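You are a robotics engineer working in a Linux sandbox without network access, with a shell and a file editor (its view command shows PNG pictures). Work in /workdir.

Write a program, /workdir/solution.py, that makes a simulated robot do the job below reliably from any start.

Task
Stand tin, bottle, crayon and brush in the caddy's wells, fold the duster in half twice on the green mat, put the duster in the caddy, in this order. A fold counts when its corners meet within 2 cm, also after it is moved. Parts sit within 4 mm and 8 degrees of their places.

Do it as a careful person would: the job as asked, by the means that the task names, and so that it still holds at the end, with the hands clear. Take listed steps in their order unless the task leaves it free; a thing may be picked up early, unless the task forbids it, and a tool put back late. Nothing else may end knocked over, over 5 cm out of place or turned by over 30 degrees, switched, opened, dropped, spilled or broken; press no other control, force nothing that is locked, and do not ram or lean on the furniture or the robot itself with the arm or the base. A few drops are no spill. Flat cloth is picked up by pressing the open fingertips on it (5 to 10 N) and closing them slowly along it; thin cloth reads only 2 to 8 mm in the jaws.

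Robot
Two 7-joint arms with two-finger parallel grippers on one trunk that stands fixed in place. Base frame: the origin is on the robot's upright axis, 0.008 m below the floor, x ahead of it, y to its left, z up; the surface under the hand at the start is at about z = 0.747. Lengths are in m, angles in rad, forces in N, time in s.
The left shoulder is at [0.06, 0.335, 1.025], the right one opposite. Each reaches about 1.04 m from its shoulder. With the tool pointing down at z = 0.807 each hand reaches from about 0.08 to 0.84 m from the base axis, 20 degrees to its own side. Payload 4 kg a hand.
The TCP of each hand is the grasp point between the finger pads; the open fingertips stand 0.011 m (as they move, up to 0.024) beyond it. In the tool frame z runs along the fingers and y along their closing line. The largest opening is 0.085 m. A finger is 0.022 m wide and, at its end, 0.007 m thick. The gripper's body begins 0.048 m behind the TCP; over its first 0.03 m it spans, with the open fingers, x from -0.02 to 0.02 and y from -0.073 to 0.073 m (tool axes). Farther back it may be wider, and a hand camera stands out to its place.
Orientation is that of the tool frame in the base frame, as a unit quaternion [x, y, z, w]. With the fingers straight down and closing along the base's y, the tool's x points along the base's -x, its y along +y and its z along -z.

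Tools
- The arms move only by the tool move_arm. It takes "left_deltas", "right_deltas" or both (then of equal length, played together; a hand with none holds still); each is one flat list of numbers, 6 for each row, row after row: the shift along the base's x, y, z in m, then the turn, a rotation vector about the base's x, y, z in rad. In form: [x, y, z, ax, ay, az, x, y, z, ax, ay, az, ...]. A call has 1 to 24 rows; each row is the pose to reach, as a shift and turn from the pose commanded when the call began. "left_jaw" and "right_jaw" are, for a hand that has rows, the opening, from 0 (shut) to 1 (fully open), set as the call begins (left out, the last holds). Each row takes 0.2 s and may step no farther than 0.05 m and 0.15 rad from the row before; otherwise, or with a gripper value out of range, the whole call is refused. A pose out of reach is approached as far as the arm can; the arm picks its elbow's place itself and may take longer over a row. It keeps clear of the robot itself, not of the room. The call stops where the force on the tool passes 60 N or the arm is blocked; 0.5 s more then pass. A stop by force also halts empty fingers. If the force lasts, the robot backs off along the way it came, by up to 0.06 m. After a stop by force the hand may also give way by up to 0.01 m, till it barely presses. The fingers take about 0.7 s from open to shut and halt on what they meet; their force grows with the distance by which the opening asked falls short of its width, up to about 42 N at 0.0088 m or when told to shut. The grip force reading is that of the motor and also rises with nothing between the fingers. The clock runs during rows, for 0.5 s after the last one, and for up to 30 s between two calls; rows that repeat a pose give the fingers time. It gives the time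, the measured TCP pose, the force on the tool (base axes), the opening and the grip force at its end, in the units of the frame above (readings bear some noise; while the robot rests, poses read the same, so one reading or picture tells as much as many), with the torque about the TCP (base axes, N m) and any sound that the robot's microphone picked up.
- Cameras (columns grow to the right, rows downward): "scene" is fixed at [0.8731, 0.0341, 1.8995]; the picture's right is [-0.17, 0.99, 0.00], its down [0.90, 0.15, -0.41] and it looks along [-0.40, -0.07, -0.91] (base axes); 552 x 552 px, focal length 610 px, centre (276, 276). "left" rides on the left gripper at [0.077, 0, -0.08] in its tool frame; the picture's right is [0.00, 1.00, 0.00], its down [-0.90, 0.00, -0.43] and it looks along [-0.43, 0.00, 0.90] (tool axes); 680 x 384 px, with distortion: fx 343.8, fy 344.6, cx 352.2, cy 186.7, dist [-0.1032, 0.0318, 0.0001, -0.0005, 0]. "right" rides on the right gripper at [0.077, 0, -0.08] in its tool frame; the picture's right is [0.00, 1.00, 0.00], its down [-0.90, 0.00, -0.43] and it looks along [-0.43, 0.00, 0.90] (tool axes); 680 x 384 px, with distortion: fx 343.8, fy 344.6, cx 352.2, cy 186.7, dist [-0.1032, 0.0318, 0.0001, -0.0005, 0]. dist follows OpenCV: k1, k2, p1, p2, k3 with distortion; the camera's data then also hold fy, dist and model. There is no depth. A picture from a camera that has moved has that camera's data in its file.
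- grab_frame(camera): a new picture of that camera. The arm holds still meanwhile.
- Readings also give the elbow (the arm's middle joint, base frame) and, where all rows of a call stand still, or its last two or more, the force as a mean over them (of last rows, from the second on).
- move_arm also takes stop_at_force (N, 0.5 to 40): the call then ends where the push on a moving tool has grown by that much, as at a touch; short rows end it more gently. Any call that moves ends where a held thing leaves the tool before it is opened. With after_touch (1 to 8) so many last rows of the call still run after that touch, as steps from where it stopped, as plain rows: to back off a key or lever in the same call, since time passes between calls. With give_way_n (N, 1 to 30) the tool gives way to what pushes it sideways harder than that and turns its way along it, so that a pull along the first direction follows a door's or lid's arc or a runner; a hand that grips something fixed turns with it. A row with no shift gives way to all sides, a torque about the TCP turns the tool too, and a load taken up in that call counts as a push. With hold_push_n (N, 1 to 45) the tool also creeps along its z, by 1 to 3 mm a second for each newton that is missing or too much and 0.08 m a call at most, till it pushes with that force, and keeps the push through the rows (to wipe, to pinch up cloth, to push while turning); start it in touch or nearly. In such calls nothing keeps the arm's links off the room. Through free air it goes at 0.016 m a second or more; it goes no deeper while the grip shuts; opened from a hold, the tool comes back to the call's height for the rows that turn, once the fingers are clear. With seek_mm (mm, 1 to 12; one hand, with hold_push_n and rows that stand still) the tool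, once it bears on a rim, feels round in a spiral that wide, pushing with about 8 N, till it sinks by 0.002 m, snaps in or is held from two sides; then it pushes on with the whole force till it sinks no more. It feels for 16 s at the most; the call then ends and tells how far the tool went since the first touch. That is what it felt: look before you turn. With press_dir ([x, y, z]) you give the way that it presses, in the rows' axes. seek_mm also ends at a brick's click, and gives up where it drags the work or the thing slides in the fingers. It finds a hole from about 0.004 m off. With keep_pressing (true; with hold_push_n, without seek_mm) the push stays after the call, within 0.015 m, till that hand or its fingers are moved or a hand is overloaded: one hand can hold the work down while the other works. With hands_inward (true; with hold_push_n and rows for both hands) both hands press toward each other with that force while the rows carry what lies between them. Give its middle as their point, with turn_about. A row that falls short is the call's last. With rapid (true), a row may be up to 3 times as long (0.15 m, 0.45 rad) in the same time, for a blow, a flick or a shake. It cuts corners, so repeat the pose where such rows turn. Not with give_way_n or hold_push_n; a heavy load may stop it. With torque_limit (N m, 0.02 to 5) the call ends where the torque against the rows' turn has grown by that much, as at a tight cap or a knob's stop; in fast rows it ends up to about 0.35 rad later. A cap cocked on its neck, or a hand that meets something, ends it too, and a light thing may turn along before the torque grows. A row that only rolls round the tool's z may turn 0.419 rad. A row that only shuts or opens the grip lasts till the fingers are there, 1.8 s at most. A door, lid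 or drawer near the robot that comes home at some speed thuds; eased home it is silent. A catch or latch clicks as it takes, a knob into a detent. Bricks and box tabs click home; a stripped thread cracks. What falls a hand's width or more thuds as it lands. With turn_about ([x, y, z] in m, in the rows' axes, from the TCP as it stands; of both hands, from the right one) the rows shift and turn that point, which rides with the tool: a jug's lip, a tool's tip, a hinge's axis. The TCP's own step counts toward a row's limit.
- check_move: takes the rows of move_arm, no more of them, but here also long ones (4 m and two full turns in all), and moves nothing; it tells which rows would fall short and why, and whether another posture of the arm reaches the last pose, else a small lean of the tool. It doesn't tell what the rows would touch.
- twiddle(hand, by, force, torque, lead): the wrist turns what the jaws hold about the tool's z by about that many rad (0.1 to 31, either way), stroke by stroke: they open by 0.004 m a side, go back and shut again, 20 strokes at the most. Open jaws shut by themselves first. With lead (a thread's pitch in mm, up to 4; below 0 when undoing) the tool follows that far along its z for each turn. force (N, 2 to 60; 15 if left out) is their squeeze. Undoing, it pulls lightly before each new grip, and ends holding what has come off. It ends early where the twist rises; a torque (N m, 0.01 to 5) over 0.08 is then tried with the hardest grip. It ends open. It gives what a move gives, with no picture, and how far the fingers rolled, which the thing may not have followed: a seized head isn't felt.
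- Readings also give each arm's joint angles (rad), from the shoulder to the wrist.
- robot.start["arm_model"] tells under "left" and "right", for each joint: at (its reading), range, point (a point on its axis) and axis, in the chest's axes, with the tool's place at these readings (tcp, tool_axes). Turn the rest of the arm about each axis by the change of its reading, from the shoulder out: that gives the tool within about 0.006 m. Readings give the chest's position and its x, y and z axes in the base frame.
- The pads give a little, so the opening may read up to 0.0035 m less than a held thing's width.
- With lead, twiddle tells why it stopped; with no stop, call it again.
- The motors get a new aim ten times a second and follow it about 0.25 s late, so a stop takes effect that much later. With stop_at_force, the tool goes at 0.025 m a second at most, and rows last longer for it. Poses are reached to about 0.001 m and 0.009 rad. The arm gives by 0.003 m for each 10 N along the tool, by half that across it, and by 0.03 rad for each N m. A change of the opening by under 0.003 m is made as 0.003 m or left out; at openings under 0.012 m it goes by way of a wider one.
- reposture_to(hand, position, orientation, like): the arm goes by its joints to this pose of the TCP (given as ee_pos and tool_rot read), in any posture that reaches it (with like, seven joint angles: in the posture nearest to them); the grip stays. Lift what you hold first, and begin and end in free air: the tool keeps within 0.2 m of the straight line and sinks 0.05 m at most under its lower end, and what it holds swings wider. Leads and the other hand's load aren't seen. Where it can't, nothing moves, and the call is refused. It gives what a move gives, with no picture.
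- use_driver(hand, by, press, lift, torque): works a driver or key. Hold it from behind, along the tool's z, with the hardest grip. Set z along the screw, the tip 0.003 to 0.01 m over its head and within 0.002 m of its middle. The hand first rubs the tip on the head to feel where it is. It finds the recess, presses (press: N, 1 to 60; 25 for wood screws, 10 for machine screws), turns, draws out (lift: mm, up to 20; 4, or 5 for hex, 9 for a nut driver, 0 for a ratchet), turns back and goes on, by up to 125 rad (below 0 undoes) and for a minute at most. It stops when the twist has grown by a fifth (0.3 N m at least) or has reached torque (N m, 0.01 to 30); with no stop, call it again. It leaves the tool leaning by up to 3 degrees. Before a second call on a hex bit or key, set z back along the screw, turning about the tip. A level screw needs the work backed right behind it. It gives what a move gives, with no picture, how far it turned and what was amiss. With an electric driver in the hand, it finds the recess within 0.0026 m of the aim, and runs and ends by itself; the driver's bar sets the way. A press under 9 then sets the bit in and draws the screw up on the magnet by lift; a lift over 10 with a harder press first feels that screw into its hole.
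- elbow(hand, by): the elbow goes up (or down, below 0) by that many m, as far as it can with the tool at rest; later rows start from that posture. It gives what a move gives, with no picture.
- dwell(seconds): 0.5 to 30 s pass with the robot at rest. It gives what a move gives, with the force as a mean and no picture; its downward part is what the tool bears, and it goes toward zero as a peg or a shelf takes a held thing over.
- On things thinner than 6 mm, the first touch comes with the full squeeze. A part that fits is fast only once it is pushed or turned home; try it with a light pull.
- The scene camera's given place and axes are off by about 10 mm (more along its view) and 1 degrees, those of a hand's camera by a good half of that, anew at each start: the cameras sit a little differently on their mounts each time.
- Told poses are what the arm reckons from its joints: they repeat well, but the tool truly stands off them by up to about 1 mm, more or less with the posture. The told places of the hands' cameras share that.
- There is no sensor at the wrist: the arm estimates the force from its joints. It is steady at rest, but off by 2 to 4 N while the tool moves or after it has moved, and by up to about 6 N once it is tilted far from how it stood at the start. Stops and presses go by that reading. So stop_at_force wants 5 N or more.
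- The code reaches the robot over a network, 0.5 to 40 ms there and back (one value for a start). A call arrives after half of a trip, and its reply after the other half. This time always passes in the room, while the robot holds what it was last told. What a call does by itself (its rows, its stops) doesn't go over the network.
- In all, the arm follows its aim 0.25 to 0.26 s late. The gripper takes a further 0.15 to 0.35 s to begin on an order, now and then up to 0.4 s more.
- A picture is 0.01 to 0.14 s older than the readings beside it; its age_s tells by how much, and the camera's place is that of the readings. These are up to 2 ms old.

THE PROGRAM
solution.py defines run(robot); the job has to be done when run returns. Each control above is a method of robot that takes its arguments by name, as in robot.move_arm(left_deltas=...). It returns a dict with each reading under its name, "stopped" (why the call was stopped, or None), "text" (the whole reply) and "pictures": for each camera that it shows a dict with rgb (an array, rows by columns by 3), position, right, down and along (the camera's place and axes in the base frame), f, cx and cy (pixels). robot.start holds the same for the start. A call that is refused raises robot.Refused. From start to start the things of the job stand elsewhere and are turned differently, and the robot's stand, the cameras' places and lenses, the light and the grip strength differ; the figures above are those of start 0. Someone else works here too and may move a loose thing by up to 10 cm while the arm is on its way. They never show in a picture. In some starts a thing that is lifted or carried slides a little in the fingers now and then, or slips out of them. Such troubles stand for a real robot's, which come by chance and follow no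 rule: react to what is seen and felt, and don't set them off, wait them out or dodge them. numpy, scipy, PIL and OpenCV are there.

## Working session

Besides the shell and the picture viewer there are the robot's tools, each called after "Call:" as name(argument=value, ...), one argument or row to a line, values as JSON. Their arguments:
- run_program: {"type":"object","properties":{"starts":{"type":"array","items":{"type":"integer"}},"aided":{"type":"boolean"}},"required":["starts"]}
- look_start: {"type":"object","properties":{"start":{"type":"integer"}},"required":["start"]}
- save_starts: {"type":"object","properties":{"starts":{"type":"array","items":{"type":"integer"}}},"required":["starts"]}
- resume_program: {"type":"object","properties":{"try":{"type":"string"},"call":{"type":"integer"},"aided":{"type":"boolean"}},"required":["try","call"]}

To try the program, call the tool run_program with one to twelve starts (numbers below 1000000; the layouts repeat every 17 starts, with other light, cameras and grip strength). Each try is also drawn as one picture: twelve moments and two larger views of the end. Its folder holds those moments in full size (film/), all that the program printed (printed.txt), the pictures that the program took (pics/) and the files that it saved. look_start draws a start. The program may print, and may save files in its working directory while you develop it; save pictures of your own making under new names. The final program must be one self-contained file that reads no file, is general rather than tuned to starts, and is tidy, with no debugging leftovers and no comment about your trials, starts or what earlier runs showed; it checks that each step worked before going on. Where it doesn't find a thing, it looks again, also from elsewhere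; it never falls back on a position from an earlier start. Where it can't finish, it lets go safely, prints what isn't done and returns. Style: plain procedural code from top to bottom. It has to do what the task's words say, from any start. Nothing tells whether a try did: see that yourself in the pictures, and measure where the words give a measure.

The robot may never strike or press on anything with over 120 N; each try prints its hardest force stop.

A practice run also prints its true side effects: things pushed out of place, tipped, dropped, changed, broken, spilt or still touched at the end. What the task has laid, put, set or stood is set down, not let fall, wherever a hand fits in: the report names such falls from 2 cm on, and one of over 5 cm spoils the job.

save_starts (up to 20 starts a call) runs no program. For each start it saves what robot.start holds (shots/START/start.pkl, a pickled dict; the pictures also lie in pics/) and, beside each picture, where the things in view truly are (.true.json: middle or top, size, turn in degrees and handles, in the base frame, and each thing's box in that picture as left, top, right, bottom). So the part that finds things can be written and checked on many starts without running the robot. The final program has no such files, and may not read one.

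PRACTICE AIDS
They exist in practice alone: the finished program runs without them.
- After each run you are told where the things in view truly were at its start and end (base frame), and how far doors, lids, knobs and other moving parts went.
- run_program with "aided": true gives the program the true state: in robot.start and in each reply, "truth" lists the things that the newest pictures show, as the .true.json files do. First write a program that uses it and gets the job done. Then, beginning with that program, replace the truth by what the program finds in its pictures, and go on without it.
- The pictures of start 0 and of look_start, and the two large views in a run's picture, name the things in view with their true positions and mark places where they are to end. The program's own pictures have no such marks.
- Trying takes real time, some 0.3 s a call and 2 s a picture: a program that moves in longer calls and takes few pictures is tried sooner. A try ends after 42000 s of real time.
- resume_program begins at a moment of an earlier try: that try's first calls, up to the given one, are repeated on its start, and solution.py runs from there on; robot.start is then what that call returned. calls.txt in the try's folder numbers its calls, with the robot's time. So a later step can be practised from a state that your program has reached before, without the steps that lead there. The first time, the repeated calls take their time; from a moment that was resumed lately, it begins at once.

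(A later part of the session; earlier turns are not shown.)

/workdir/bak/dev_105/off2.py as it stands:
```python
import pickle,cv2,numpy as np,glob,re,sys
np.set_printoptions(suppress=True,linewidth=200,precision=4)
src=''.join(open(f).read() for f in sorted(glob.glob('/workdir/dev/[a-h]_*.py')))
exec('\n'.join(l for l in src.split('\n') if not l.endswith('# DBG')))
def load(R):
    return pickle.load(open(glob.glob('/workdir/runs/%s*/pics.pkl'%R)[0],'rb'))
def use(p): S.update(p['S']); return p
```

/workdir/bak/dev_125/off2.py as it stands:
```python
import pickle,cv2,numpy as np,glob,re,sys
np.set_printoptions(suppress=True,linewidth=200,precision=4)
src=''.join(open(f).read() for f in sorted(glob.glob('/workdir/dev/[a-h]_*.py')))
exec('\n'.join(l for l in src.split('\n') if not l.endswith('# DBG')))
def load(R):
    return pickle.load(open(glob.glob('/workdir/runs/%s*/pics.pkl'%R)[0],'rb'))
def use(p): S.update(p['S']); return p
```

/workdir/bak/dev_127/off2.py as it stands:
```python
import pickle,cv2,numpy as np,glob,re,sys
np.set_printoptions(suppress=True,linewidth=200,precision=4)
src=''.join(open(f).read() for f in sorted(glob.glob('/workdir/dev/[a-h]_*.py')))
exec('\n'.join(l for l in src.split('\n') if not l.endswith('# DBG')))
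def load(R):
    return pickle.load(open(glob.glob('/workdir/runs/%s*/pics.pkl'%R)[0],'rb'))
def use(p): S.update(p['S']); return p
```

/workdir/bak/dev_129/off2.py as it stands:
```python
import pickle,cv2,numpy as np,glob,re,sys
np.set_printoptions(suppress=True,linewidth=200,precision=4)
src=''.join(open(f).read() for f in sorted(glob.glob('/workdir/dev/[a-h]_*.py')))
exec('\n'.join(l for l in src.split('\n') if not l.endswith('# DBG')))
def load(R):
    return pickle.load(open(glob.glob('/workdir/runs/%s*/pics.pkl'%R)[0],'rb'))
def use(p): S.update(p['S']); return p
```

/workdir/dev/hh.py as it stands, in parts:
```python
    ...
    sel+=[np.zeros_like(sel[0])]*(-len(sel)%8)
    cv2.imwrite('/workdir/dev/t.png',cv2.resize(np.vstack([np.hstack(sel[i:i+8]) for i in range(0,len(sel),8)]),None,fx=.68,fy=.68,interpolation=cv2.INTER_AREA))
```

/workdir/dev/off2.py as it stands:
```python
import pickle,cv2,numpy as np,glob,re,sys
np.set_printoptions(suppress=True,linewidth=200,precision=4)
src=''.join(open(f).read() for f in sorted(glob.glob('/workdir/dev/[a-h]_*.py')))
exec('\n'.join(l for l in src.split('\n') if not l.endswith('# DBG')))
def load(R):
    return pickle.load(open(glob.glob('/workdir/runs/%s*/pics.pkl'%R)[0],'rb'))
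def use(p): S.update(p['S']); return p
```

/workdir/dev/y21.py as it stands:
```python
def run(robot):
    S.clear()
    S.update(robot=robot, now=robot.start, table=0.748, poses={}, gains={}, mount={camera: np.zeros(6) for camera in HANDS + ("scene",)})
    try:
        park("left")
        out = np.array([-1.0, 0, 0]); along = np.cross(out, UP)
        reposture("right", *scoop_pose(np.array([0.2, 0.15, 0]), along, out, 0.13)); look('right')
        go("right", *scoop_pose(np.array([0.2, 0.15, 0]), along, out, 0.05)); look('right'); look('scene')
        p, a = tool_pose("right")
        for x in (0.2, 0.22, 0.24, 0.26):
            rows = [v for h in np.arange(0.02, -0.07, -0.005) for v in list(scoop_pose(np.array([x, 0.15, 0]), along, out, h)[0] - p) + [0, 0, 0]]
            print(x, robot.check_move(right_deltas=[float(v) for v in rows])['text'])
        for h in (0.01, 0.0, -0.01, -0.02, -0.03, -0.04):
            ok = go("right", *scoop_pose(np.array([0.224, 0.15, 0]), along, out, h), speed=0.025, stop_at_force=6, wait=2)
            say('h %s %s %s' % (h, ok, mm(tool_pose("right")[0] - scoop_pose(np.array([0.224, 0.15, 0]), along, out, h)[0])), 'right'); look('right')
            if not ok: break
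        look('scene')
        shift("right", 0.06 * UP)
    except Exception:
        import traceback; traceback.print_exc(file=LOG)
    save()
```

```bash
cd /workdir && cat > /tmp/v.py <<'EOF'
import sys
exec(open('/workdir/dev/off2.py').read())
ims=[]
for a in sys.argv[3:]:
    R,ns=a.split(':'); P=load(R)
    for n in ns.split(','):
        p=P[int(n)-1]; im=cv2.resize(p['rgb'],(680,384)).copy(); cv2.putText(im,'%s %s %s'%(R[-3:],n,p['tag'][:30]),(5,20),0,.6,(255,255,255),2); ims.append(im)
nc=int(sys.argv[2]); 
while len(ims)%nc: ims.append(ims[0]*0)
M=np.vstack([np.hstack(ims[i:i+nc]) for i in range(0,len(ims),nc)])
cv2.imwrite('/workdir/dev/t.png',cv2.resize(M,None,fx=float(sys.argv[1]),fy=float(sys.argv[1]),interpolation=cv2.INTER_AREA)[...,::-1])
EOF
cp /tmp/v.py dev/pv.py; python3 dev/pv.py 0.9 3 130_start209:35,41,42 130_start203:35,36,37,38,47,48; grep -E "^(42|44) " runs/130_start209/moves.txt; grep -E "^(35|36|37|38|48|50) " runs/130_start203/moves.txt
```

```text
42 207.7 right [0.6764, -0.4182, 0.7879] [-0.4, 1.1, -0.6, 1.1, 0.5, 1.1, -1.0] [-0.7, -1.6, 2.6] 0.0544
42 209.0 right [0.6766, -0.4183, 0.788] [-0.4, 1.1, -0.6, 1.1, 0.5, 1.1, -1.0] [-0.2, -1.3, 2.2] 0.0544
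42 210.3 right [0.6771, -0.4188, 0.8536] [-0.4, 1.0, -0.6, 1.0, 0.5, 1.2, -0.9] [1.5, -0.5, 0.8] 0.0544
42 211.0 right [0.6769, -0.4183, 0.8761] [-0.4, 1.0, -0.6, 1.0, 0.5, 1.3, -0.9] [0.9, -0.8, -1.0] 0.0544
42 212.5 right [0.6746, -0.4147, 0.9007] [-0.3, 0.9, -0.5, 1.0, 0.4, 1.3, -1.3] [1.6, 0.0, 0.7] 0.0853
44 218.5 right [0.6768, -0.4175, 0.7881] [-0.4, 1.1, -0.5, 1.1, 0.5, 1.1, -1.0] [-0.5, -1.4, 2.9] 0.0544
44 219.8 right [0.6769, -0.4175, 0.7882] [-0.4, 1.1, -0.5, 1.1, 0.5, 1.1, -1.0] [-0.3, -1.2, 2.3] 0.0544
44 221.1 right [0.677, -0.4172, 0.8526] [-0.4, 1.0, -0.6, 1.0, 0.5, 1.2, -0.9] [-0.8, -0.9, 0.1] 0.0544
44 222.0 right [0.6775, -0.4175, 0.8786] [-0.4, 1.0, -0.6, 1.0, 0.5, 1.3, -0.9] [-0.5, 0.1, 0.9] 0.0544
44 223.5 right [0.6756, -0.4144, 0.8995] [-0.3, 0.9, -0.5, 1.0, 0.4, 1.3, -1.3] [0.5, 0.5, 1.2] 0.0853
35 187.0 right [0.5336, -0.2299, 0.8824] [-0.4, 0.8, -1.0, 1.6, 0.8, 1.2, 0.6] [-0.8, 0.9, -0.2] 0.05
35 188.5 right [0.5642, -0.2826, 0.8732] [-0.5, 0.9, -1.1, 1.5, 0.8, 1.2, 0.9] [-1.3, 1.2, 0.1] 0.05
36 191.0 right [0.5649, -0.28, 0.8127] [-0.4, 1.0, -1.0, 1.6, 0.9, 1.1, 0.7] [-1.0, -0.2, 1.4] 0.05
36 192.1 right [0.5642, -0.2806, 0.8127] [-0.4, 1.0, -1.0, 1.6, 0.9, 1.1, 0.7] [0.6, 2.0, 4.5] 0.05
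36 193.2 right [0.5639, -0.2805, 0.8126] [-0.4, 1.0, -1.0, 1.6, 0.9, 1.1, 0.7] [-1.0, 1.4, 2.1] 0.05
36 194.1 right [0.5636, -0.2814, 0.8187] [-0.4, 1.0, -1.0, 1.6, 0.9, 1.1, 0.8] [-0.6, -0.5, 0.3] 0.05
37 197.3 right [0.5641, -0.2781, 0.8103] [-0.8, 1.3, -1.3, 1.6, 0.7, 1.0, 1.2] [-1.6, 2.1, 1.3] 0.05
37 198.4 right [0.5639, -0.2782, 0.8104] [-0.8, 1.3, -1.3, 1.6, 0.7, 1.0, 1.2] [-1.4, 3.1, 2.3] 0.05
37 199.5 right [0.5642, -0.2793, 0.8105] [-0.8, 1.3, -1.3, 1.6, 0.7, 1.0, 1.2] [-2.3, 3.1, 4.2] 0.05
37 200.7 right [0.5644, -0.2798, 0.8106] [-0.8, 1.3, -1.3, 1.6, 0.7, 1.0, 1.2] [-1.6, 1.9, 1.0] 0.05
37 201.6 right [0.5643, -0.28, 0.8157] [-0.8, 1.3, -1.3, 1.6, 0.7, 1.0, 1.2] [-0.9, 0.6, -1.4] 0.05
38 204.7 right [0.5648, -0.2874, 0.8204] [-0.8, 1.2, -1.2, 1.6, 0.7, 1.0, 1.1] [-1.9, 3.6, 3.5] 0.05
38 205.8 right [0.5645, -0.2869, 0.8199] [-0.8, 1.2, -1.2, 1.6, 0.7, 1.0, 1.1] [-1.0, 3.1, 4.8] 0.05
38 206.9 right [0.5644, -0.287, 0.8199] [-0.8, 1.2, -1.2, 1.6, 0.7, 1.0, 1.1] [-1.2, 3.9, 5.3] 0.05
38 208.1 right [0.5645, -0.2863, 0.8191] [-0.8, 1.2, -1.2, 1.6, 0.7, 1.0, 1.1] [-0.7, 2.5, 2.3] 0.05
38 209.0 right [0.564, -0.288, 0.825] [-0.8, 1.2, -1.2, 1.6, 0.7, 1.0, 1.1] [-0.8, -0.5, 0.6] 0.05
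48 288.7 left [0.4764, -0.2861, 0.7899] [1.0, 1.3, -0.6, 0.7, 1.0, 1.2, 1.6] [-1.3, 0.8, 3.4] 0.0707
48 290.0 left [0.4763, -0.2862, 0.7898] [1.0, 1.3, -0.6, 0.7, 1.0, 1.2, 1.6] [-0.5, 0.8, 4.1] 0.0707
48 291.3 left [0.4551, -0.2871, 0.8494] [1.0, 1.2, -0.6, 0.7, 0.9, 1.3, 1.6] [0.8, -0.9, 0.2] 0.0705
48 292.8 left [0.4553, -0.2867, 0.8805] [1.0, 1.1, -0.6, 0.7, 0.9, 1.4, 1.6] [-0.5, -1.2, 2.4] 0.0705
48 298.8 left [0.3056, 0.5256, 1.0583] [-0.5, 0.0, 0.2, 1.8, -0.0, 1.3, 0.8] [-0.4, -2.1, 1.0] 0.0853
48 299.8 left [0.2997, 0.5594, 1.0661] [-0.5, 0.1, 0.2, 1.7, -0.0, 1.4, 0.8] [-0.7, -1.0, 0.6] 0.0853
48 302.4 right [0.4888, -0.2772, 0.9031] [0.1, 0.5, -0.1, 1.8, 0.0, 0.9, -1.1] [-0.5, 0.7, 2.2] 0.0853
50 317.1 left [0.4785, -0.2841, 0.7901] [1.0, 1.3, -0.6, 0.7, 1.0, 1.2, 1.6] [-0.1, 0.4, 3.4] 0.0705
50 318.4 left [0.478, -0.2843, 0.7902] [1.0, 1.3, -0.6, 0.7, 1.0, 1.2, 1.6] [1.4, 0.7, 4.2] 0.0705
50 319.9 left [0.456, -0.2851, 0.8498] [1.0, 1.2, -0.6, 0.7, 0.9, 1.3, 1.6] [-0.8, -0.9, 2.9] 0.0705
50 320.7 left [0.456, -0.2855, 0.8818] [1.0, 1.1, -0.6, 0.7, 0.9, 1.4, 1.6] [-1.1, -0.1, 4.3] 0.0705
50 326.8 left [0.3072, 0.5255, 1.0578] [-0.5, 0.0, 0.2, 1.8, -0.0, 1.3, 0.8] [-0.2, 1.9, 2.5] 0.0853
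50 327.7 left [0.3003, 0.5597, 1.0657] [-0.6, 0.1, 0.2, 1.7, -0.0, 1.4, 0.8] [-1.0, -1.8, 3.4] 0.0853
50 330.3 right [0.4885, -0.2771, 0.903] [0.2, 0.4, 0.1, 1.8, -0.0, 0.9, -1.1] [0.0, 0.4, 1.2] 0.0853
```

View /workdir/dev/t.png

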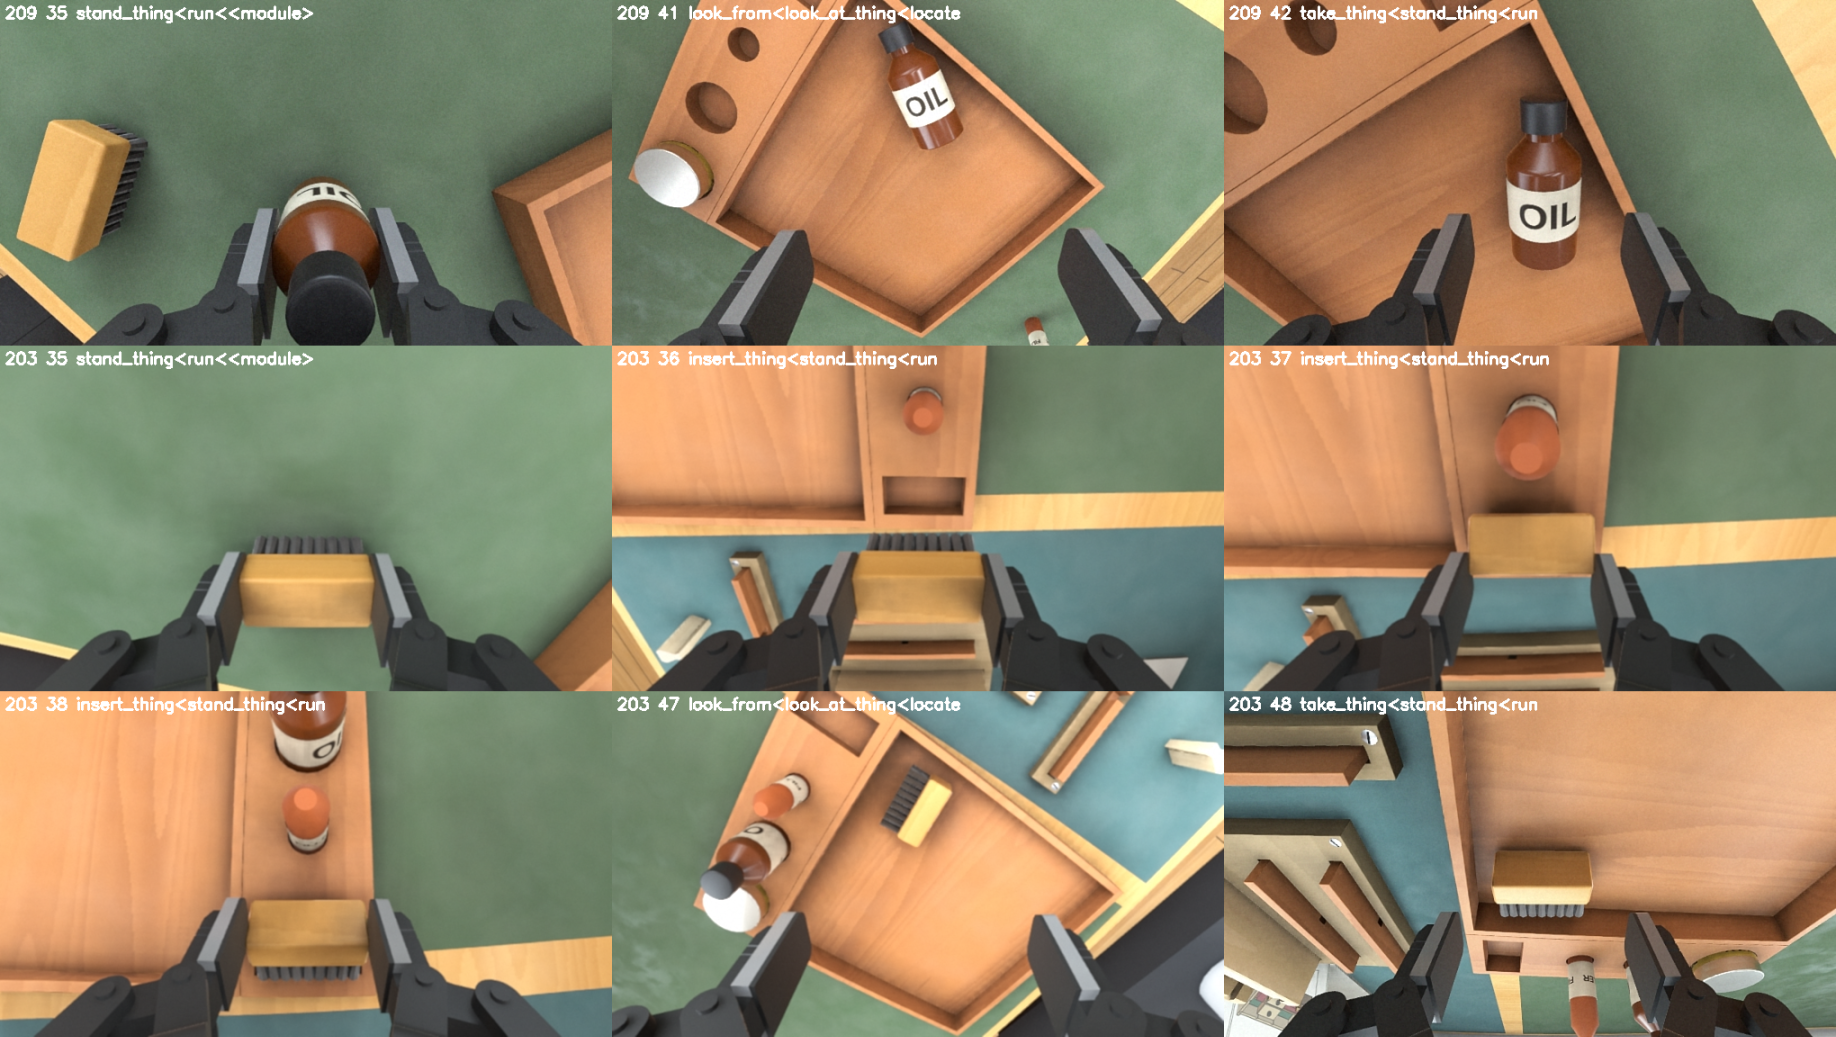

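```bash
cd /workdir && grep -v "corner \[" runs/130_start216/log.txt | sed -n '/FOLD1/,$p' | cut -c1-260 | grep -v "duster area" | head -90
```

```text
 90 FOLD1 [0.161 0.324] area 0.495 gaps [314, 312, 3, 7, 314, 312] z [1. 0. 1. 8.]
 92    crease [[-92, -114, 3], [-323, 51, 0], [-321, 55, 1], [-95, -110, 7]] [0.0848, 0.0282]
 92 REDO 646.5 [0.0848, 0.0]
 92 gains scene [1.   1.   1.01]
 93   peek [0.0848, 0.0] gaps [284, 279, 4, 6, 284, 279] z [3. 0. 1. 7.]
 95 ROUND 0 657.9 area 0.42 1111 h [ 1  6  3 -3] depth [ 6 28 18  7] [157 242 155 288] [317 295] True 
 95   !reposture 667.5 left [0.5092, 0.4815, 0.8761] F [0.0, 2.4, -0.5] w 0.0339 gf 0.1 q [-0.5, 0.6, -0.2, 1.7, 0.2, 0.9, -1.1] 
 95    pinched 34 {'left': ([0.509, 0.481], 0.0019)}
 95   !reposture 694.0 right [0.5609, -0.0348, 1.0768] F [-1.9, 1.6, -0.5] w 0.0848 gf 0.1 q [-0.1, 0.8, -0.0, 1.7, -1.5, 1.6, -0.7] 
 96    scan [535 223 316] err [  4 -29  -2] next 54 [0.0019, 0.0848]
 97    scan [529 223 313] err [  1 -10   0] next 57 [0.0019, 0.0848]
 98    scan [521 223 313] err [-1 11  4] next 56 [0.0019, 0.0848]
 99    scan [521 223 325] err [-4 28 13] next 54 [0.0019, 0.0848]
100    scan [559 223 328] err [-2 41 10] next 50 [0.0019, 0.0848]
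100    widths [0.058 0.052 0.029 0.018 0.063]
101    far [541 223 322] err [-3 36  8] next 50 [0.0019, 0.0848]
106    in jaws [544 189 319] err [-1  2  5] next 50 [0.0019, 0.0848]
107    half [544 189 319] err [5 9 4] next 49 [0.0019, 0.0301]
107 ACT c 0.0016
108    round None  [0.0397, 0.0016]
108       C [  6   0 -46] BD [[-245, 61, -14], [-239, -46, -14]]
108   !stop 753.7 left [0.48, 0.2745, 1.0111] F [-0.3, 3.1, 0.6] w 0.0064 gf 0.1 q [-0.9, 1.0, -0.5, 1.7, -0.9, 1.5, 2.5] ['stopped in row 14 (left hand): the held thing left the tool; the commanded pose is now the measured one']
109    shut None  [0.0016, 0.0016]
109       C [  5   0 -47] BD [[-21, 67, 67], [-5, 3, -61]]
109 ACT h
111 ROUND 1 785.2 area 0.98 1111 h [1 0 3 6] depth [ 4  5  5 10] [317 313 310 305] [447 433] True 0/0 8/2 0/0 12/8
113 ROUND 2 803.7 area 1.01 1101 h [-2  1  1  8] depth [5 5 7 6] [317 314 314 319] [453 441] True 0/0 5/2 1/0 2/8
115 ROUND 3 822.0 area 1.01 1101 h [-2  2  2  6] depth [5 4 6 6] [317 313 314 318] [451 442] True 0/0 3/2 1/0 3/7
115 FLAT 822.0
115   !reposture 831.8 right [0.5284, 0.1681, 0.8754] F [0.3, 0.6, -1.1] w 0.0339 gf 0.1 q [0.9, 1.1, 0.3, 0.6, -0.3, 1.5, 0.8] 
115    pinched 34 {'left': ([0.538, 0.413], 0.0019), 'right': ([0.528, 0.167], 0.0019)}
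116 FOLD1 [0.161 0.328] area 0.501 gaps [1, 11, 315, 308, 315, 309] z [1. 0. 0. 9.]
118    crease [[2, 2, 2], [2, 2, 1], [-314, 3, 0], [-307, 3, 8]] [0.0848, 0.0282]
121    traced [15 20] [[-2, 0, 2], [-2, 0, 1], [-310, 5, 16], [-307, 3, 16]] [0.0848, 0.0019]
122    closed [[-4, 0, 2], [-3, 1, 1], [-308, 3, 15], [-309, 1, 17]] [0.0019, 0.0019]
124    aim [0.67369046 0.16508854 0.74176365] [[-5, 1, 2], [-5, 1, 1], [-39, -3, 51], [-39, -5, 51]] [0.0019, 0.0019]
125    down [[3, 1, 1], [3, 2, 0], [-4, -2, 18], [-3, -5, 18]] [0.0019, 0.0019]
126    right off [[3, 1, 1], [3, 2, 0], [-4, -2, 18], [-4, -4, 18]] [0.0019, 0.016]
126   !short [0.493 0.094 0.877] 919.2 right [0.493, 0.0936, 0.8199] F [-1.0, 1.0, -1.2] w 0.016 gf 0.1 q [1.7, 1.4, 1.6, 1.9, -1.8, 1.0, -0.9] ['right hand out of reach, approached as far as the arm can: row 1 (row 1: the arm would meet the other arm; short b
127    away [[3, 1, 1], [3, 2, 0], [4, -1, 8], [6, -4, 4]] [0.0141, 0.0851]
129 FOLD2 [0.162 0.16 ] area 0.255 gaps [1, 5, 8, 6, 7, 7] z [1. 0. 8. 4.] fill 0.968 [[1, 2, 1], [1, 2, 0], [0, 0, 8], [-1, -4, 4]] [0.575 0.204 0.743] -0.424
129    edge points 73
129    edge points 73
129    goal [0.399 0.183 0.742] -2.57 [0.235 0.3   0.148] [-350   56    0] [0.255 0.162 0.742] 0.04
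129   !reposture 964.6 right [0.4204, 0.0454, 1.1317] F [0.2, 0.6, 0.2] w 0.0851 gf 0.1 q [0.8, 0.5, 0.1, 0.9, -0.0, 1.7, -2.2] 
131 FOLD2 [0.16  0.162] area 0.255 gaps [2, 4, 5, 5, 4, 8] z [1. 0. 5. 4.] fill 0.969 [[1, 1, 1], [1, 3, 0], [0, 0, 5], [-1, -4, 4]] [0.402 0.182 0.743] -2.97
131    edge points 131
131    edge points 131
131    goal [0.399 0.183 0.742] -0.025 [0.258 0.143 0.146] [-350   56    0] [0.255 0.162 0.742] 0.04
132   !reposture 995.9 right [0.4326, 0.1883, 0.9639] F [-0.2, 0.1, -0.5] w 0.0851 gf 0.0 q [1.6, 0.7, 0.5, 1.5, 0.5, 0.7, 0.2] 
132   !short [0.275 0.165 0.786] 1003.8 right [0.2391, 0.1592, 0.7669] F [-1.5, -0.1, -1.3] w 0.0851 gf 0.0 q [1.6, 0.9, -0.0, 1.8, 1.3, 0.8, -1.0] ["right hand out of reach, approached as far as the arm can: row 5 (row 5: the arm would meet the robot's body; 
134 FOLD2 [0.161 0.162] area 0.257 gaps [1, 5, 5, 6, 4, 8] z [1. 0. 5. 4.] fill 0.971 [[0, 1, 1], [1, 2, 0], [0, 0, 5], [-2, -4, 4]] [0.399 0.182 0.743] -3.005
134    edge points 130
134    edge points 130
134    goal [0.399 0.183 0.742] 0.009 [0.258 0.143 0.146] [-351   56    0] [0.255 0.162 0.742] 0.04
135   !reposture 1058.1 right [0.4335, 0.1876, 0.9636] F [-0.5, 0.9, -1.1] w 0.0851 gf 0.0 q [1.6, 0.7, 0.5, 1.5, 0.5, 0.7, 0.2] 
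135   !short [0.275 0.165 0.786] 1066.0 right [0.2388, 0.1599, 0.7667] F [-1.0, 0.1, -2.0] w 0.0851 gf 0.1 q [1.6, 0.9, -0.1, 1.8, 1.3, 0.8, -1.0] ["right hand out of reach, approached as far as the arm can: row 5 (row 5: the arm would meet the robot's body; s
137 FOLD2 [0.161 0.16 ] area 0.256 gaps [1, 5, 5, 6, 4, 8] z [1. 0. 5. 4.] fill 0.977 [[0, 1, 1], [1, 2, 0], [0, 0, 5], [-2, -4, 4]] [0.399 0.183 0.743] -2.996
137    edge points 130
137    edge points 130
137    goal [0.399 0.183 0.742] 0.001 [0.258 0.143 0.147] [-350   56    0] [0.256 0.162 0.742] 0.04
138   !reposture 1118.4 right [0.4331, 0.1884, 0.9641] F [-1.3, -0.1, -2.2] w 0.0851 gf 0.1 q [1.6, 0.7, 0.5, 1.5, 0.5, 0.7, 0.2] 
138   !short [0.275 0.165 0.786] 1125.4 right [0.2396, 0.1595, 0.7673] F [-1.6, 0.4, -0.7] w 0.0851 gf 0.1 q [1.6, 0.9, -0.1, 1.8, 1.3, 0.9, -1.0] ["right hand out of reach, approached as far as the arm can: row 5 (row 5: the arm would meet the robot's body; s
140 FOLD2 [0.161 0.161] area 0.257 gaps [1, 4, 5, 5, 4, 7] z [1. 0. 5. 4.] fill 0.974 [[0, 1, 1], [1, 2, 0], [0, 0, 5], [-2, -4, 4]] [0.399 0.182 0.743] -3.004
140    edge points 130
140    edge points 130
140    goal [0.399 0.183 0.742] 0.008 [0.258 0.143 0.146] [-350   56    0] [0.255 0.162 0.742] 0.04
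141   !reposture 1177.9 right [0.4325, 0.1883, 0.9631] F [-1.9, -0.8, -0.3] w 0.0851 gf 0.1 q [1.6, 0.7, 0.5, 1.5, 0.5, 0.7, 0.2] 
141   !short [0.275 0.165 0.786] 1184.9 right [0.2392, 0.1596, 0.7669] F [-1.1, 0.8, -1.4] w 0.0851 gf 0.1 q [1.6, 0.9, -0.0, 1.8, 1.2, 0.8, -1.0] ["right hand out of reach, approached as far as the arm can: row 5 (row 5: the arm would meet the robot's body; s
143 FOLD2 [0.161 0.161] area 0.257 gaps [1, 4, 5, 5, 4, 7] z [1. 0. 5. 4.] fill 0.978 [[0, 1, 1], [1, 2, 0], [0, 0, 5], [-2, -4, 4]] [0.398 0.184 0.743] -2.998
143    edge points 130
143    edge points 130
143    goal [0.399 0.183 0.742] 0.003 [0.258 0.143 0.146] [-350   56    0] [0.255 0.162 0.742] 0.04
144   !reposture 1236.5 right [0.4335, 0.1887, 0.964] F [-1.6, 0.4, -1.4] w 0.0851 gf 0.0 q [1.6, 0.7, 0.5, 1.5, 0.5, 0.7, 0.2] 
144   !short [0.275 0.165 0.786] 1243.6 right [0.2398, 0.1593, 0.7663] F [-1.2, 0.5, -0.8] w 0.0851 gf 0.0 q [1.6, 0.9, -0.1, 1.8, 1.3, 0.8, -1.0] ["right hand out of reach, approached as far as the arm can: row 5 (row 5: the arm would meet the robot's body; s
144 REDO 1261.5 [0.0701, 0.0851]
145   peek [0.0701, 0.0851] gaps [1, 5, 5, 6, 4, 8] z [1. 0. 5. 4.]
145 Stopped: the duster would not stay folded
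145 Not done: fold the duster twice and put it in the caddy
```

```bash
cd /workdir && grep -v "corner \[" runs/130_start214/log.txt | sed -n '/FOLD1/,/REDO/p' | cut -c1-260 | grep -v "duster area" | head -30;  grep -v "corner \[" runs/130_start212/log.txt | sed -n '/FOLD1/,$p' | cut -c1-260 | grep -E "FOLD|REDO|!|pinched|traced|closed|down|away|off|aim" | head -60; grep -E "STOWED|shut \[\[|edge points|goal" runs/130_*/log.txt | grep -v 216 | cut -c10-230
```

```text
131 FOLD1 [0.159 0.328] area 0.487 gaps [3, 6, 315, 312, 318, 309] z [1. 0. 0. 3.]
133    crease [[-172, -107, 1], [-174, -111, 0], [-296, 72, 0], [-291, 68, 2]] [0.0852, 0.0276]
136    traced [40 44] [[-181, -92, 1], [-188, -103, 0], [-280, 106, 0], [-280, 106, 2]] [0.0852, 0.0016]
136 REDO 949.4 [0.0, 0.0016]
 90 FOLD1 [0.164 0.33 ] area 0.503 gaps [316, 308, 3, 6, 314, 310] z [0. 0. 1. 1.]
 95    traced [30  8] [[-318, -2, 18], [-10, -3, 0], [-11, -1, 1], [-317, -12, 18]] [0.0846, 0.0027]
 96    closed [[-318, -4, 18], [-15, -4, 0], [-15, -1, 1], [-316, -13, 17]] [0.002, 0.0027]
 98    aim [0.66895115 0.06882825 0.74866365] [[-42, 5, 56], [-19, -2, 0], [-20, 0, 1], [-44, -4, 52]] [0.002, 0.0027]
 99    down [[-20, 3, 23], [-13, -3, 0], [-14, 0, 1], [-20, -5, 18]] [0.002, 0.0031]
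100    right off [[-21, 9, 25], [-13, -3, 0], [-14, 0, 1], [-22, 0, 20]] [0.002, 0.0156]
101    away [[-14, 11, 1], [-13, -3, 0], [-14, 0, 1], [-11, 1, 2]] [0.014, 0.085]
101   !reposture 737.2 right [0.57, 0.048, 1.1378] F [1.1, 0.0, 0.2] w 0.085 gf 0.0 q [0.7, 0.8, 0.2, 0.4, -0.1, 1.8, -2.1] 
103 FOLD2 [0.164 0.16 ] area 0.249 gaps [13, 3, 2, 10, 11, 4] z [1. 0. 1. 2.] fill 0.931 [[6, 6, 1], [-4, -3, 0], [-3, -1, 1], [0, -2, 2]] [0.574 0.115 0.75 ] -0.418
103 REDO 741.4 [0.085, 0.085]
106    pinched 34 {'left': ([0.626, 0.161], 0.002)}
106   !reposture 776.8 right [0.5599, -0.1583, 1.0836] F [0.7, 0.2, 0.5] w 0.085 gf 0.0 q [-0.3, 0.8, 0.0, 1.6, -1.4, 1.8, -0.7] 
124   !reposture 900.6 left [0.5957, 0.2527, 0.8834] F [-0.4, 0.0, -0.1] w 0.0339 gf 0.2 q [0.0, 0.7, -0.2, 1.4, 0.1, 1.1, -1.7] 
124   !reposture 902.0 right [0.5664, 0.009, 0.8826] F [-0.1, 0.2, 0.2] w 0.0343 gf 0.0 q [0.5, 0.9, -0.2, 1.1, 0.1, 1.2, 0.8] 
124   !stop 911.6 left [0.5948, 0.2549, 0.7843] F [-0.4, -0.1, -1.2] w 0.0023 gf 0.0 q [0.1, 0.8, -0.1, 1.5, 0.1, 0.8, -1.7] ['stopped in row 3 (left hand): the held thing left the tool; the commanded pose is now the measured one']
124   !stop 911.6 right [0.5644, 0.0065, 0.7831] F [-0.4, -0.2, -0.4] w 0.002 gf 24.6 q [0.5, 1.0, -0.2, 1.2, 0.2, 1.0, 0.8] ['stopped in row 3 (left hand): the held thing left the tool; the commanded pose is now the measured one']
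124    pinched 34 {'left': ([0.595, 0.253], 0.0023), 'right': ([0.566, 0.009], 0.002)}
124 REDO 916.0 [0.0, 0.002]
129   !reposture 948.0 left [0.6065, -0.0763, 0.8831] F [0.5, 0.2, -1.1] w 0.0335 gf 0.0 q [0.7, 1.1, 0.2, 0.6, -0.2, 1.5, 1.3] 
129    pinched 34 {'left': ([0.606, -0.077], 0.002)}
129   !reposture 969.8 right [0.5596, -0.1584, 1.0842] F [0.5, 1.1, 0.4] w 0.085 gf 0.0 q [-0.3, 0.8, 0.0, 1.6, -1.4, 1.8, -0.7] 
147   !reposture 1079.7 left [0.6119, 0.254, 0.8831] F [-1.1, -0.4, -0.4] w 0.0335 gf 0.1 q [0.1, 0.7, -0.1, 1.3, 0.1, 1.1, -1.6] 
147   !reposture 1081.0 right [0.5793, 0.0114, 0.8834] F [-0.3, 0.0, -0.8] w 0.0339 gf 0.1 q [0.5, 0.9, -0.2, 1.0, 0.1, 1.2, 0.8] 
147    pinched 34 {'left': ([0.612, 0.254], 0.0016), 'right': ([0.579, 0.011], 0.0023)}
148 FOLD1 [0.162 0.322] area 0.487 gaps [312, 306, 4, 13, 313, 305] z [4. 1. 0. 0.]
153    traced [22 26] [[-309, -6, 19], [-4, -1, 2], [-1, -4, 0], [-307, -8, 0]] [0.085, 0.002]
154    closed [[-310, -10, 19], [-5, -2, 2], [-1, -4, 0], [-307, -8, 0]] [0.0016, 0.002]
156    aim [0.67321225 0.05849957 0.74866365] [[-41, -17, 57], [-6, 0, 2], [-2, -2, 0], [-156, -25, 19]] [0.0016, 0.002]
157    down [[-7, -19, 24], [-6, 2, 1], [-3, -1, 0], [-115, -27, 24]] [0.0016, 0.002]
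158    right off [[-7, -19, 24], [-5, -1, 2], [-2, -2, 0], [-119, -29, 25]] [0.0016, 0.016]
159    away [[4, -16, 2], [-4, 0, 2], [-2, -1, 0], [-119, -29, 25]] [0.0137, 0.085]
161 FOLD2 [0.158 0.16 ] area 0.244 gaps [18, 123, 3, 125, 15, 120] z [ 2.  2.  0. 25.] fill 0.948 [[20, -28, 2], [26, -11, 2], [27, -14, 0], [-74, 53, 25]] [0.576 0.11  0.75 ] -0.503
161   !stop 1199.5 left [0.4769, 0.1388, 0.7993] F [1.0, -0.2, -0.8] w 0.0706 gf 0.1 q [0.2, 0.7, -0.3, 1.8, 0.3, 0.7, 1.0] ['stopped in row 3 (left hand): the held thing left the tool; the commanded pose is now the measured one']
163 FOLD2 [0.156 0.169] area 0.250 gaps [22, 123, 3, 129, 19, 121] z [ 2.  0.  0. 30.] fill 0.933 [[20, -31, 2], [26, -10, 0], [27, -13, 0], [-73, 54, 30]] [0.482 0.138 0.75 ] -3.021
163 REDO 1207.0 [0.085, 0.085]
start201/log.txt: 99    edge points 94
start201/log.txt: 99    edge points 94
start201/log.txt: 99    goal [0.457 0.122 0.747] -2.649 [ 0.314  0.151 -0.057] [-351  107    0] [0.313 0.13  0.747] 0.04
start201/log.txt:101    edge points 131
start201/log.txt:101    edge points 131
start201/log.txt:101    goal [0.457 0.122 0.747] -0.003 [ 0.309  0.059 -0.058] [-351  107    0] [0.313 0.13  0.747] 0.04
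start201/log.txt:105    shut [[23, 2, 31], [22, 1, 28], [25, 6, 35], [23, 6, 32]] [0.0851, 0.0032]
start201/log.txt:109 STOWED [0.161 0.154] area 0.242 gaps [2, 1, 5, 4, 3, 6] z [8. 8. 9. 8.] fill 0.968 0.09 off [10  2  1] turn -0
start205/log.txt: 93    edge points 68
start205/log.txt: 93    edge points 68
start205/log.txt: 93    goal [0.405 0.14  0.743] -2.546 [0.254 0.182 0.113] [-348  129    0] [0.26  0.123 0.743] 0.04
start205/log.txt: 95    edge points 131
start205/log.txt: 95    edge points 131
start205/log.txt: 95    goal [0.405 0.14  0.743] -0.009 [0.272 0.03  0.12 ] [-348  128    0] [0.261 0.123 0.743] 0.04
start205/log.txt: 99    shut [[25, -6, 33], [25, -3, 31], [21, -1, 26], [26, -9, 36]] [0.0852, 0.0043]
start205/log.txt:103 STOWED [0.155 0.159] area 0.240 gaps [2, 7, 3, 5, 2, 7] z [ 7.  6.  5. 12.] fill 0.961 0.09 off [10  2  1] turn -4
start207/log.txt: 85    edge points 89
start207/log.txt: 85    edge points 89
start207/log.txt: 85    goal [0.425 0.127 0.744] -2.605 [ 0.279  0.101 -0.032] [-351  185    0] [0.28  0.131 0.744] 0.04
start207/log.txt: 87    edge points 122
start207/log.txt: 87    edge points 122
start207/log.txt: 87    goal [0.424 0.127 0.744] 0.016 [ 0.276  0.001 -0.028] [-352  185    0] [0.279 0.131 0.744] 0.04
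start207/log.txt: 91    shut [[23, -7, 32], [24, 2, 34], [26, 2, 37], [20, -4, 28]] [0.0851, 0.0029]
start207/log.txt: 95 STOWED [0.163 0.157] area 0.249 gaps [11, 11, 3, 3, 12, 9] z [6. 7. 9. 5.] fill 0.962 0.092 off [12 -3  1] turn 0
start208/log.txt: 71    edge points 88
start208/log.txt: 71    edge points 88
start208/log.txt: 71    goal [0.456 0.159 0.743] -2.426 [0.317 0.118 0.212] [-351  152    0] [0.314 0.129 0.743] 0.04
start208/log.txt: 73    edge points 127
start208/log.txt: 73    edge points 127
start208/log.txt: 73    goal [0.456 0.159 0.743] -0.017 [0.337 0.02  0.212] [-352  152    0] [0.314 0.129 0.743] 0.04
start208/log.txt: 77    shut [[25, -3, 34], [22, -2, 30], [26, 3, 37], [26, 5, 36]] [0.0853, 0.0032]
start208/log.txt: 81 STOWED [0.155 0.16 ] area 0.244 gaps [3, 9, 9, 8, 8, 7] z [11.  9. 18. 10.] fill 0.971 0.086 off [8 0 1] turn -0
start210/log.txt: 92    edge points 92
start210/log.txt: 92    edge points 92
start210/log.txt: 92    goal [0.531 0.121 0.748] -2.524 [ 0.383  0.038 -0.044] [-351  203    0] [0.386 0.127 0.748] 0.04
start210/log.txt: 94    edge points 117
start210/log.txt: 94    edge points 117
start210/log.txt: 94    goal [0.532 0.122 0.748] -0.0 [ 0.382 -0.001 -0.039] [-350  203    0] [0.387 0.127 0.748] 0.04
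start210/log.txt: 98    shut [[27, -3, 35], [26, -1, 32], [23, -3, 28], [25, -1, 33]] [0.0853, 0.0031]
start210/log.txt:102 STOWED [0.162 0.152] area 0.235 gaps [2, 12, 4, 9, 5, 11] z [20. 20. 16. 16.] fill 0.940 0.111 off [35  2  1] turn -10
start212/log.txt:161    edge points 95
start212/log.txt:161    edge points 95
start212/log.txt:161    goal [0.477 0.138 0.749] -2.586 [0.329 0.197 0.053] [-350   64    0] [0.332 0.131 0.749] 0.04
start217/log.txt: 71    edge points 86
start217/log.txt: 71    edge points 86
start217/log.txt: 71    goal [0.469 0.129 0.749] -2.411 [ 0.323  0.061 -0.009] [-352  231    0] [0.324 0.13  0.749] 0.04
start217/log.txt: 73    edge points 105
start217/log.txt: 73    edge points 105
start217/log.txt: 73    goal [0.469 0.129 0.749] -0.008 [ 0.323 -0.008 -0.005] [-352  231    0] [0.324 0.13  0.749] 0.04
start217/log.txt: 77    shut [[25, 0, 31], [9, -2, 14], [26, 8, 35], [26, 2, 34]] [0.0851, 0.0037]
start217/log.txt: 81 STOWED [0.155 0.158] area 0.242 gaps [18, 3, 20, 4, 7, 20] z [20.  5. 21. 21.] fill 0.971 0.087 off [10 -2  1] turn -0
```

```bash
cd /workdir && cat > dev/dv.py <<'EOF'
import sys,cv2,numpy as np,glob
ims=[]
for a in sys.argv[3:]:
    R,ns=a.split(':'); D=glob.glob('/workdir/runs/%s*'%R)[0]
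    for n in ns.split(','):
        lo,hi=(n.split('-')*2)[:2]
        for k in range(int(lo),int(hi)+1):
            im=cv2.imread('%s/d%03d.png'%(D,k))
            if im is not None: cv2.putText(im,R[-3:],(300,14),0,.5,(255,255,255)); ims.append(im)
nc=int(sys.argv[2])
while len(ims)%nc: ims.append(ims[0]*0)
M=np.vstack([np.hstack(ims[i:i+nc]) for i in range(0,len(ims),nc)])
cv2.imwrite('/workdir/dev/t.png',cv2.resize(M,None,fx=float(sys.argv[1]),fy=float(sys.argv[1]),interpolation=cv2.INTER_AREA))
EOF
python3 dev/dv.py 0.85 6 130_start217:76-81 130_start210:97-102 130_start201:104-109 130_start216:90-93 130_start214:131-137 130_start211:122-135; grep -hE " (up|under|over|shut) \[\[|LAID|on pad|  own" runs/129*/log.txt runs/130_start{217,210,201,205}/log.txt | cut -c1-200; grep -h " cal " runs/130_*/log.txt | cut -c1-150
```

```text
  6    over [[33, 0, -3], [34, 3, -8], [34, 0, -9], [30, -2, 1]] [0.0852, 0.0852]
  7    under [[34, 1, 1], [28, 2, -10], [28, 0, -10], [30, -2, 5]] [0.0852, 0.0852]
  8 on pad [16 28]
  9    up [[24, 0, 31], [24, 2, 30], [23, 0, 28], [21, -2, 30]] [0.0852, 0.0852]
 10    shut [[24, 0, 33], [25, 2, 32], [21, 0, 27], [22, -3, 31]] [0.0852, 0.0032]
 13 LAID 0.0029 gaps [4, 4, 5, 3, 6, 6] z [50. 48. 44. 48.]
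 15    own [[0, 0, 8], [3, 1, 5], [0, -4, 5], [-3, 3, 10]]
 75 on pad [38 16]
 76    up [[25, -1, 32], [11, -3, 16], [25, 6, 34], [25, 2, 34]] [0.0851, 0.0851]
 77    shut [[25, 0, 31], [9, -2, 14], [26, 8, 35], [26, 2, 34]] [0.0851, 0.0037]
 79 LAID 0.0032 gaps [23, 5, 26, 3, 8, 25] z [48. 26. 50. 50.]
 81    own [[2, -3, 20], [-8, -3, 5], [3, 5, 21], [3, 1, 21]]
 96 on pad [19 32]
 97    up [[25, -3, 35], [25, -1, 33], [24, -4, 30], [21, -1, 34]] [0.0853, 0.0848]
 98    shut [[27, -3, 35], [26, -1, 32], [23, -3, 28], [25, -1, 33]] [0.0853, 0.0031]
100 LAID 0.0031 gaps [3, 5, 6, 3, 7, 2] z [54. 51. 47. 51.]
102    own [[0, -1, 20], [0, -3, 20], [-2, -4, 16], [2, 7, 16]]
103 on pad [34 26]
104    up [[25, 1, 31], [24, 1, 28], [25, 4, 34], [24, 4, 31]] [0.0851, 0.0851]
105    shut [[23, 2, 31], [22, 1, 28], [25, 6, 35], [23, 6, 32]] [0.0851, 0.0032]
107 LAID 0.0029 gaps [3, 3, 9, 4, 6, 7] z [46. 44. 51. 48.]
109    own [[1, -1, 8], [2, -3, 8], [-1, 2, 9], [-2, 3, 8]]
 97 on pad [38 24]
 98    up [[18, -5, 43], [23, 0, 32], [14, 0, 18], [16, -7, 46]] [0.0852, 0.0852]
 99    shut [[25, -6, 33], [25, -3, 31], [21, -1, 26], [26, -9, 36]] [0.0852, 0.0043]
101 LAID 0.0036 gaps [2, 10, 7, 1, 9, 3] z [51. 49. 42. 52.]
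103    own [[0, -1, 7], [2, -1, 6], [-1, 1, 5], [-1, 2, 12]]
 11 cal [ 0.6915 -0.2902  6.0942] 0.7467 [ 0.657  0.004 -0.057] [ 0.657  0.004 -0.057] [0.692, -0.29, 0.76] -11.0 0
 11 cal [ 0.4474 -0.1958  4.7421] 0.7459 [0.586 0.125 0.065] [0.619 0.128 0.057] [0.448, -0.195, 0.758] -89.0 0
 11 cal [ 0.532  -0.2548  4.8572] 0.7432 [0.621 0.033 0.109] [0.62  0.033 0.118] [0.531, -0.255, 0.756] -82.0 0
 11 cal [ 0.5713 -0.255   4.7314] 0.7436 [ 0.625 -0.065 -0.031] [ 0.627 -0.065 -0.031] [0.572, -0.255, 0.756] -89.0 0
 11 cal [ 0.7428 -0.2094  1.6383] 0.7433 [0.689 0.052 0.205] [0.689 0.052 0.205] [0.743, -0.21, 0.756] 94.0 0
 11 cal [ 0.6908 -0.3379  4.3944] 0.7424 [ 0.732 -0.128 -0.039] [ 0.733 -0.128 -0.039] [0.691, -0.337, 0.756] -108.0 0
 11 cal [ 0.56   -0.3946  4.6502] 0.7485 [ 0.727 -0.092 -0.048] [ 0.727 -0.092 -0.048] [0.56, -0.394, 0.761] -94.0 0
 11 cal [ 0.5741 -0.4536  4.3675] 0.7364 [ 0.655 -0.177 -0.223] [ 0.656 -0.176 -0.223] [0.574, -0.454, 0.749] -110.0 0
 11 cal [ 0.5367 -0.2344  4.7281] 0.7487 [0.685 0.084 0.048] [0.685 0.084 0.048] [0.536, -0.235, 0.761] -89.0 0
 11 cal [ 0.585  -0.1651  4.8142] 0.737 [0.664 0.053 0.039] [0.664 0.053 0.039] [0.583, -0.244, 0.75] -86.0 0
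 11 cal [ 0.4955 -0.1046  3.2179] 0.7418 [0.61  0.16  0.153] [0.621 0.165 0.127] [0.495, -0.105, 0.755] -176.0 0
 11 cal [ 0.5123 -0.4041  1.3041] 0.7495 [ 0.673 -0.106 -0.013] [ 0.673 -0.106 -0.013] [0.512, -0.404, 0.762] 75.0 0[ WARN:0@0.015] global loadsave.cpp:275 findDecoder imread_('/workdir/runs/130_start217/d080.png'): can't open/read file: check file path/integrity
[ WARN:0@0.026] global loadsave.cpp:275 findDecoder imread_('/workdir/runs/130_start210/d101.png'): can't open/read file: check file path/integrity
[ WARN:0@0.038] global loadsave.cpp:275 findDecoder imread_('/workdir/runs/130_start201/d108.png'): can't open/read file: check file path/integrity
[ WARN:0@0.054] global loadsave.cpp:275 findDecoder imread_('/workdir/runs/130_start214/d135.png'): can't open/read file: check file path/integrity
[ WARN:0@0.065] global loadsave.cpp:275 findDecoder imread_('/workdir/runs/130_start211/d126.png'): can't open/read file: check file path/integrity
[ WARN:0@0.078] global loadsave.cpp:275 findDecoder imread_('/workdir/runs/130_start211/d134.png'): can't open/read file: check file path/integrity
```

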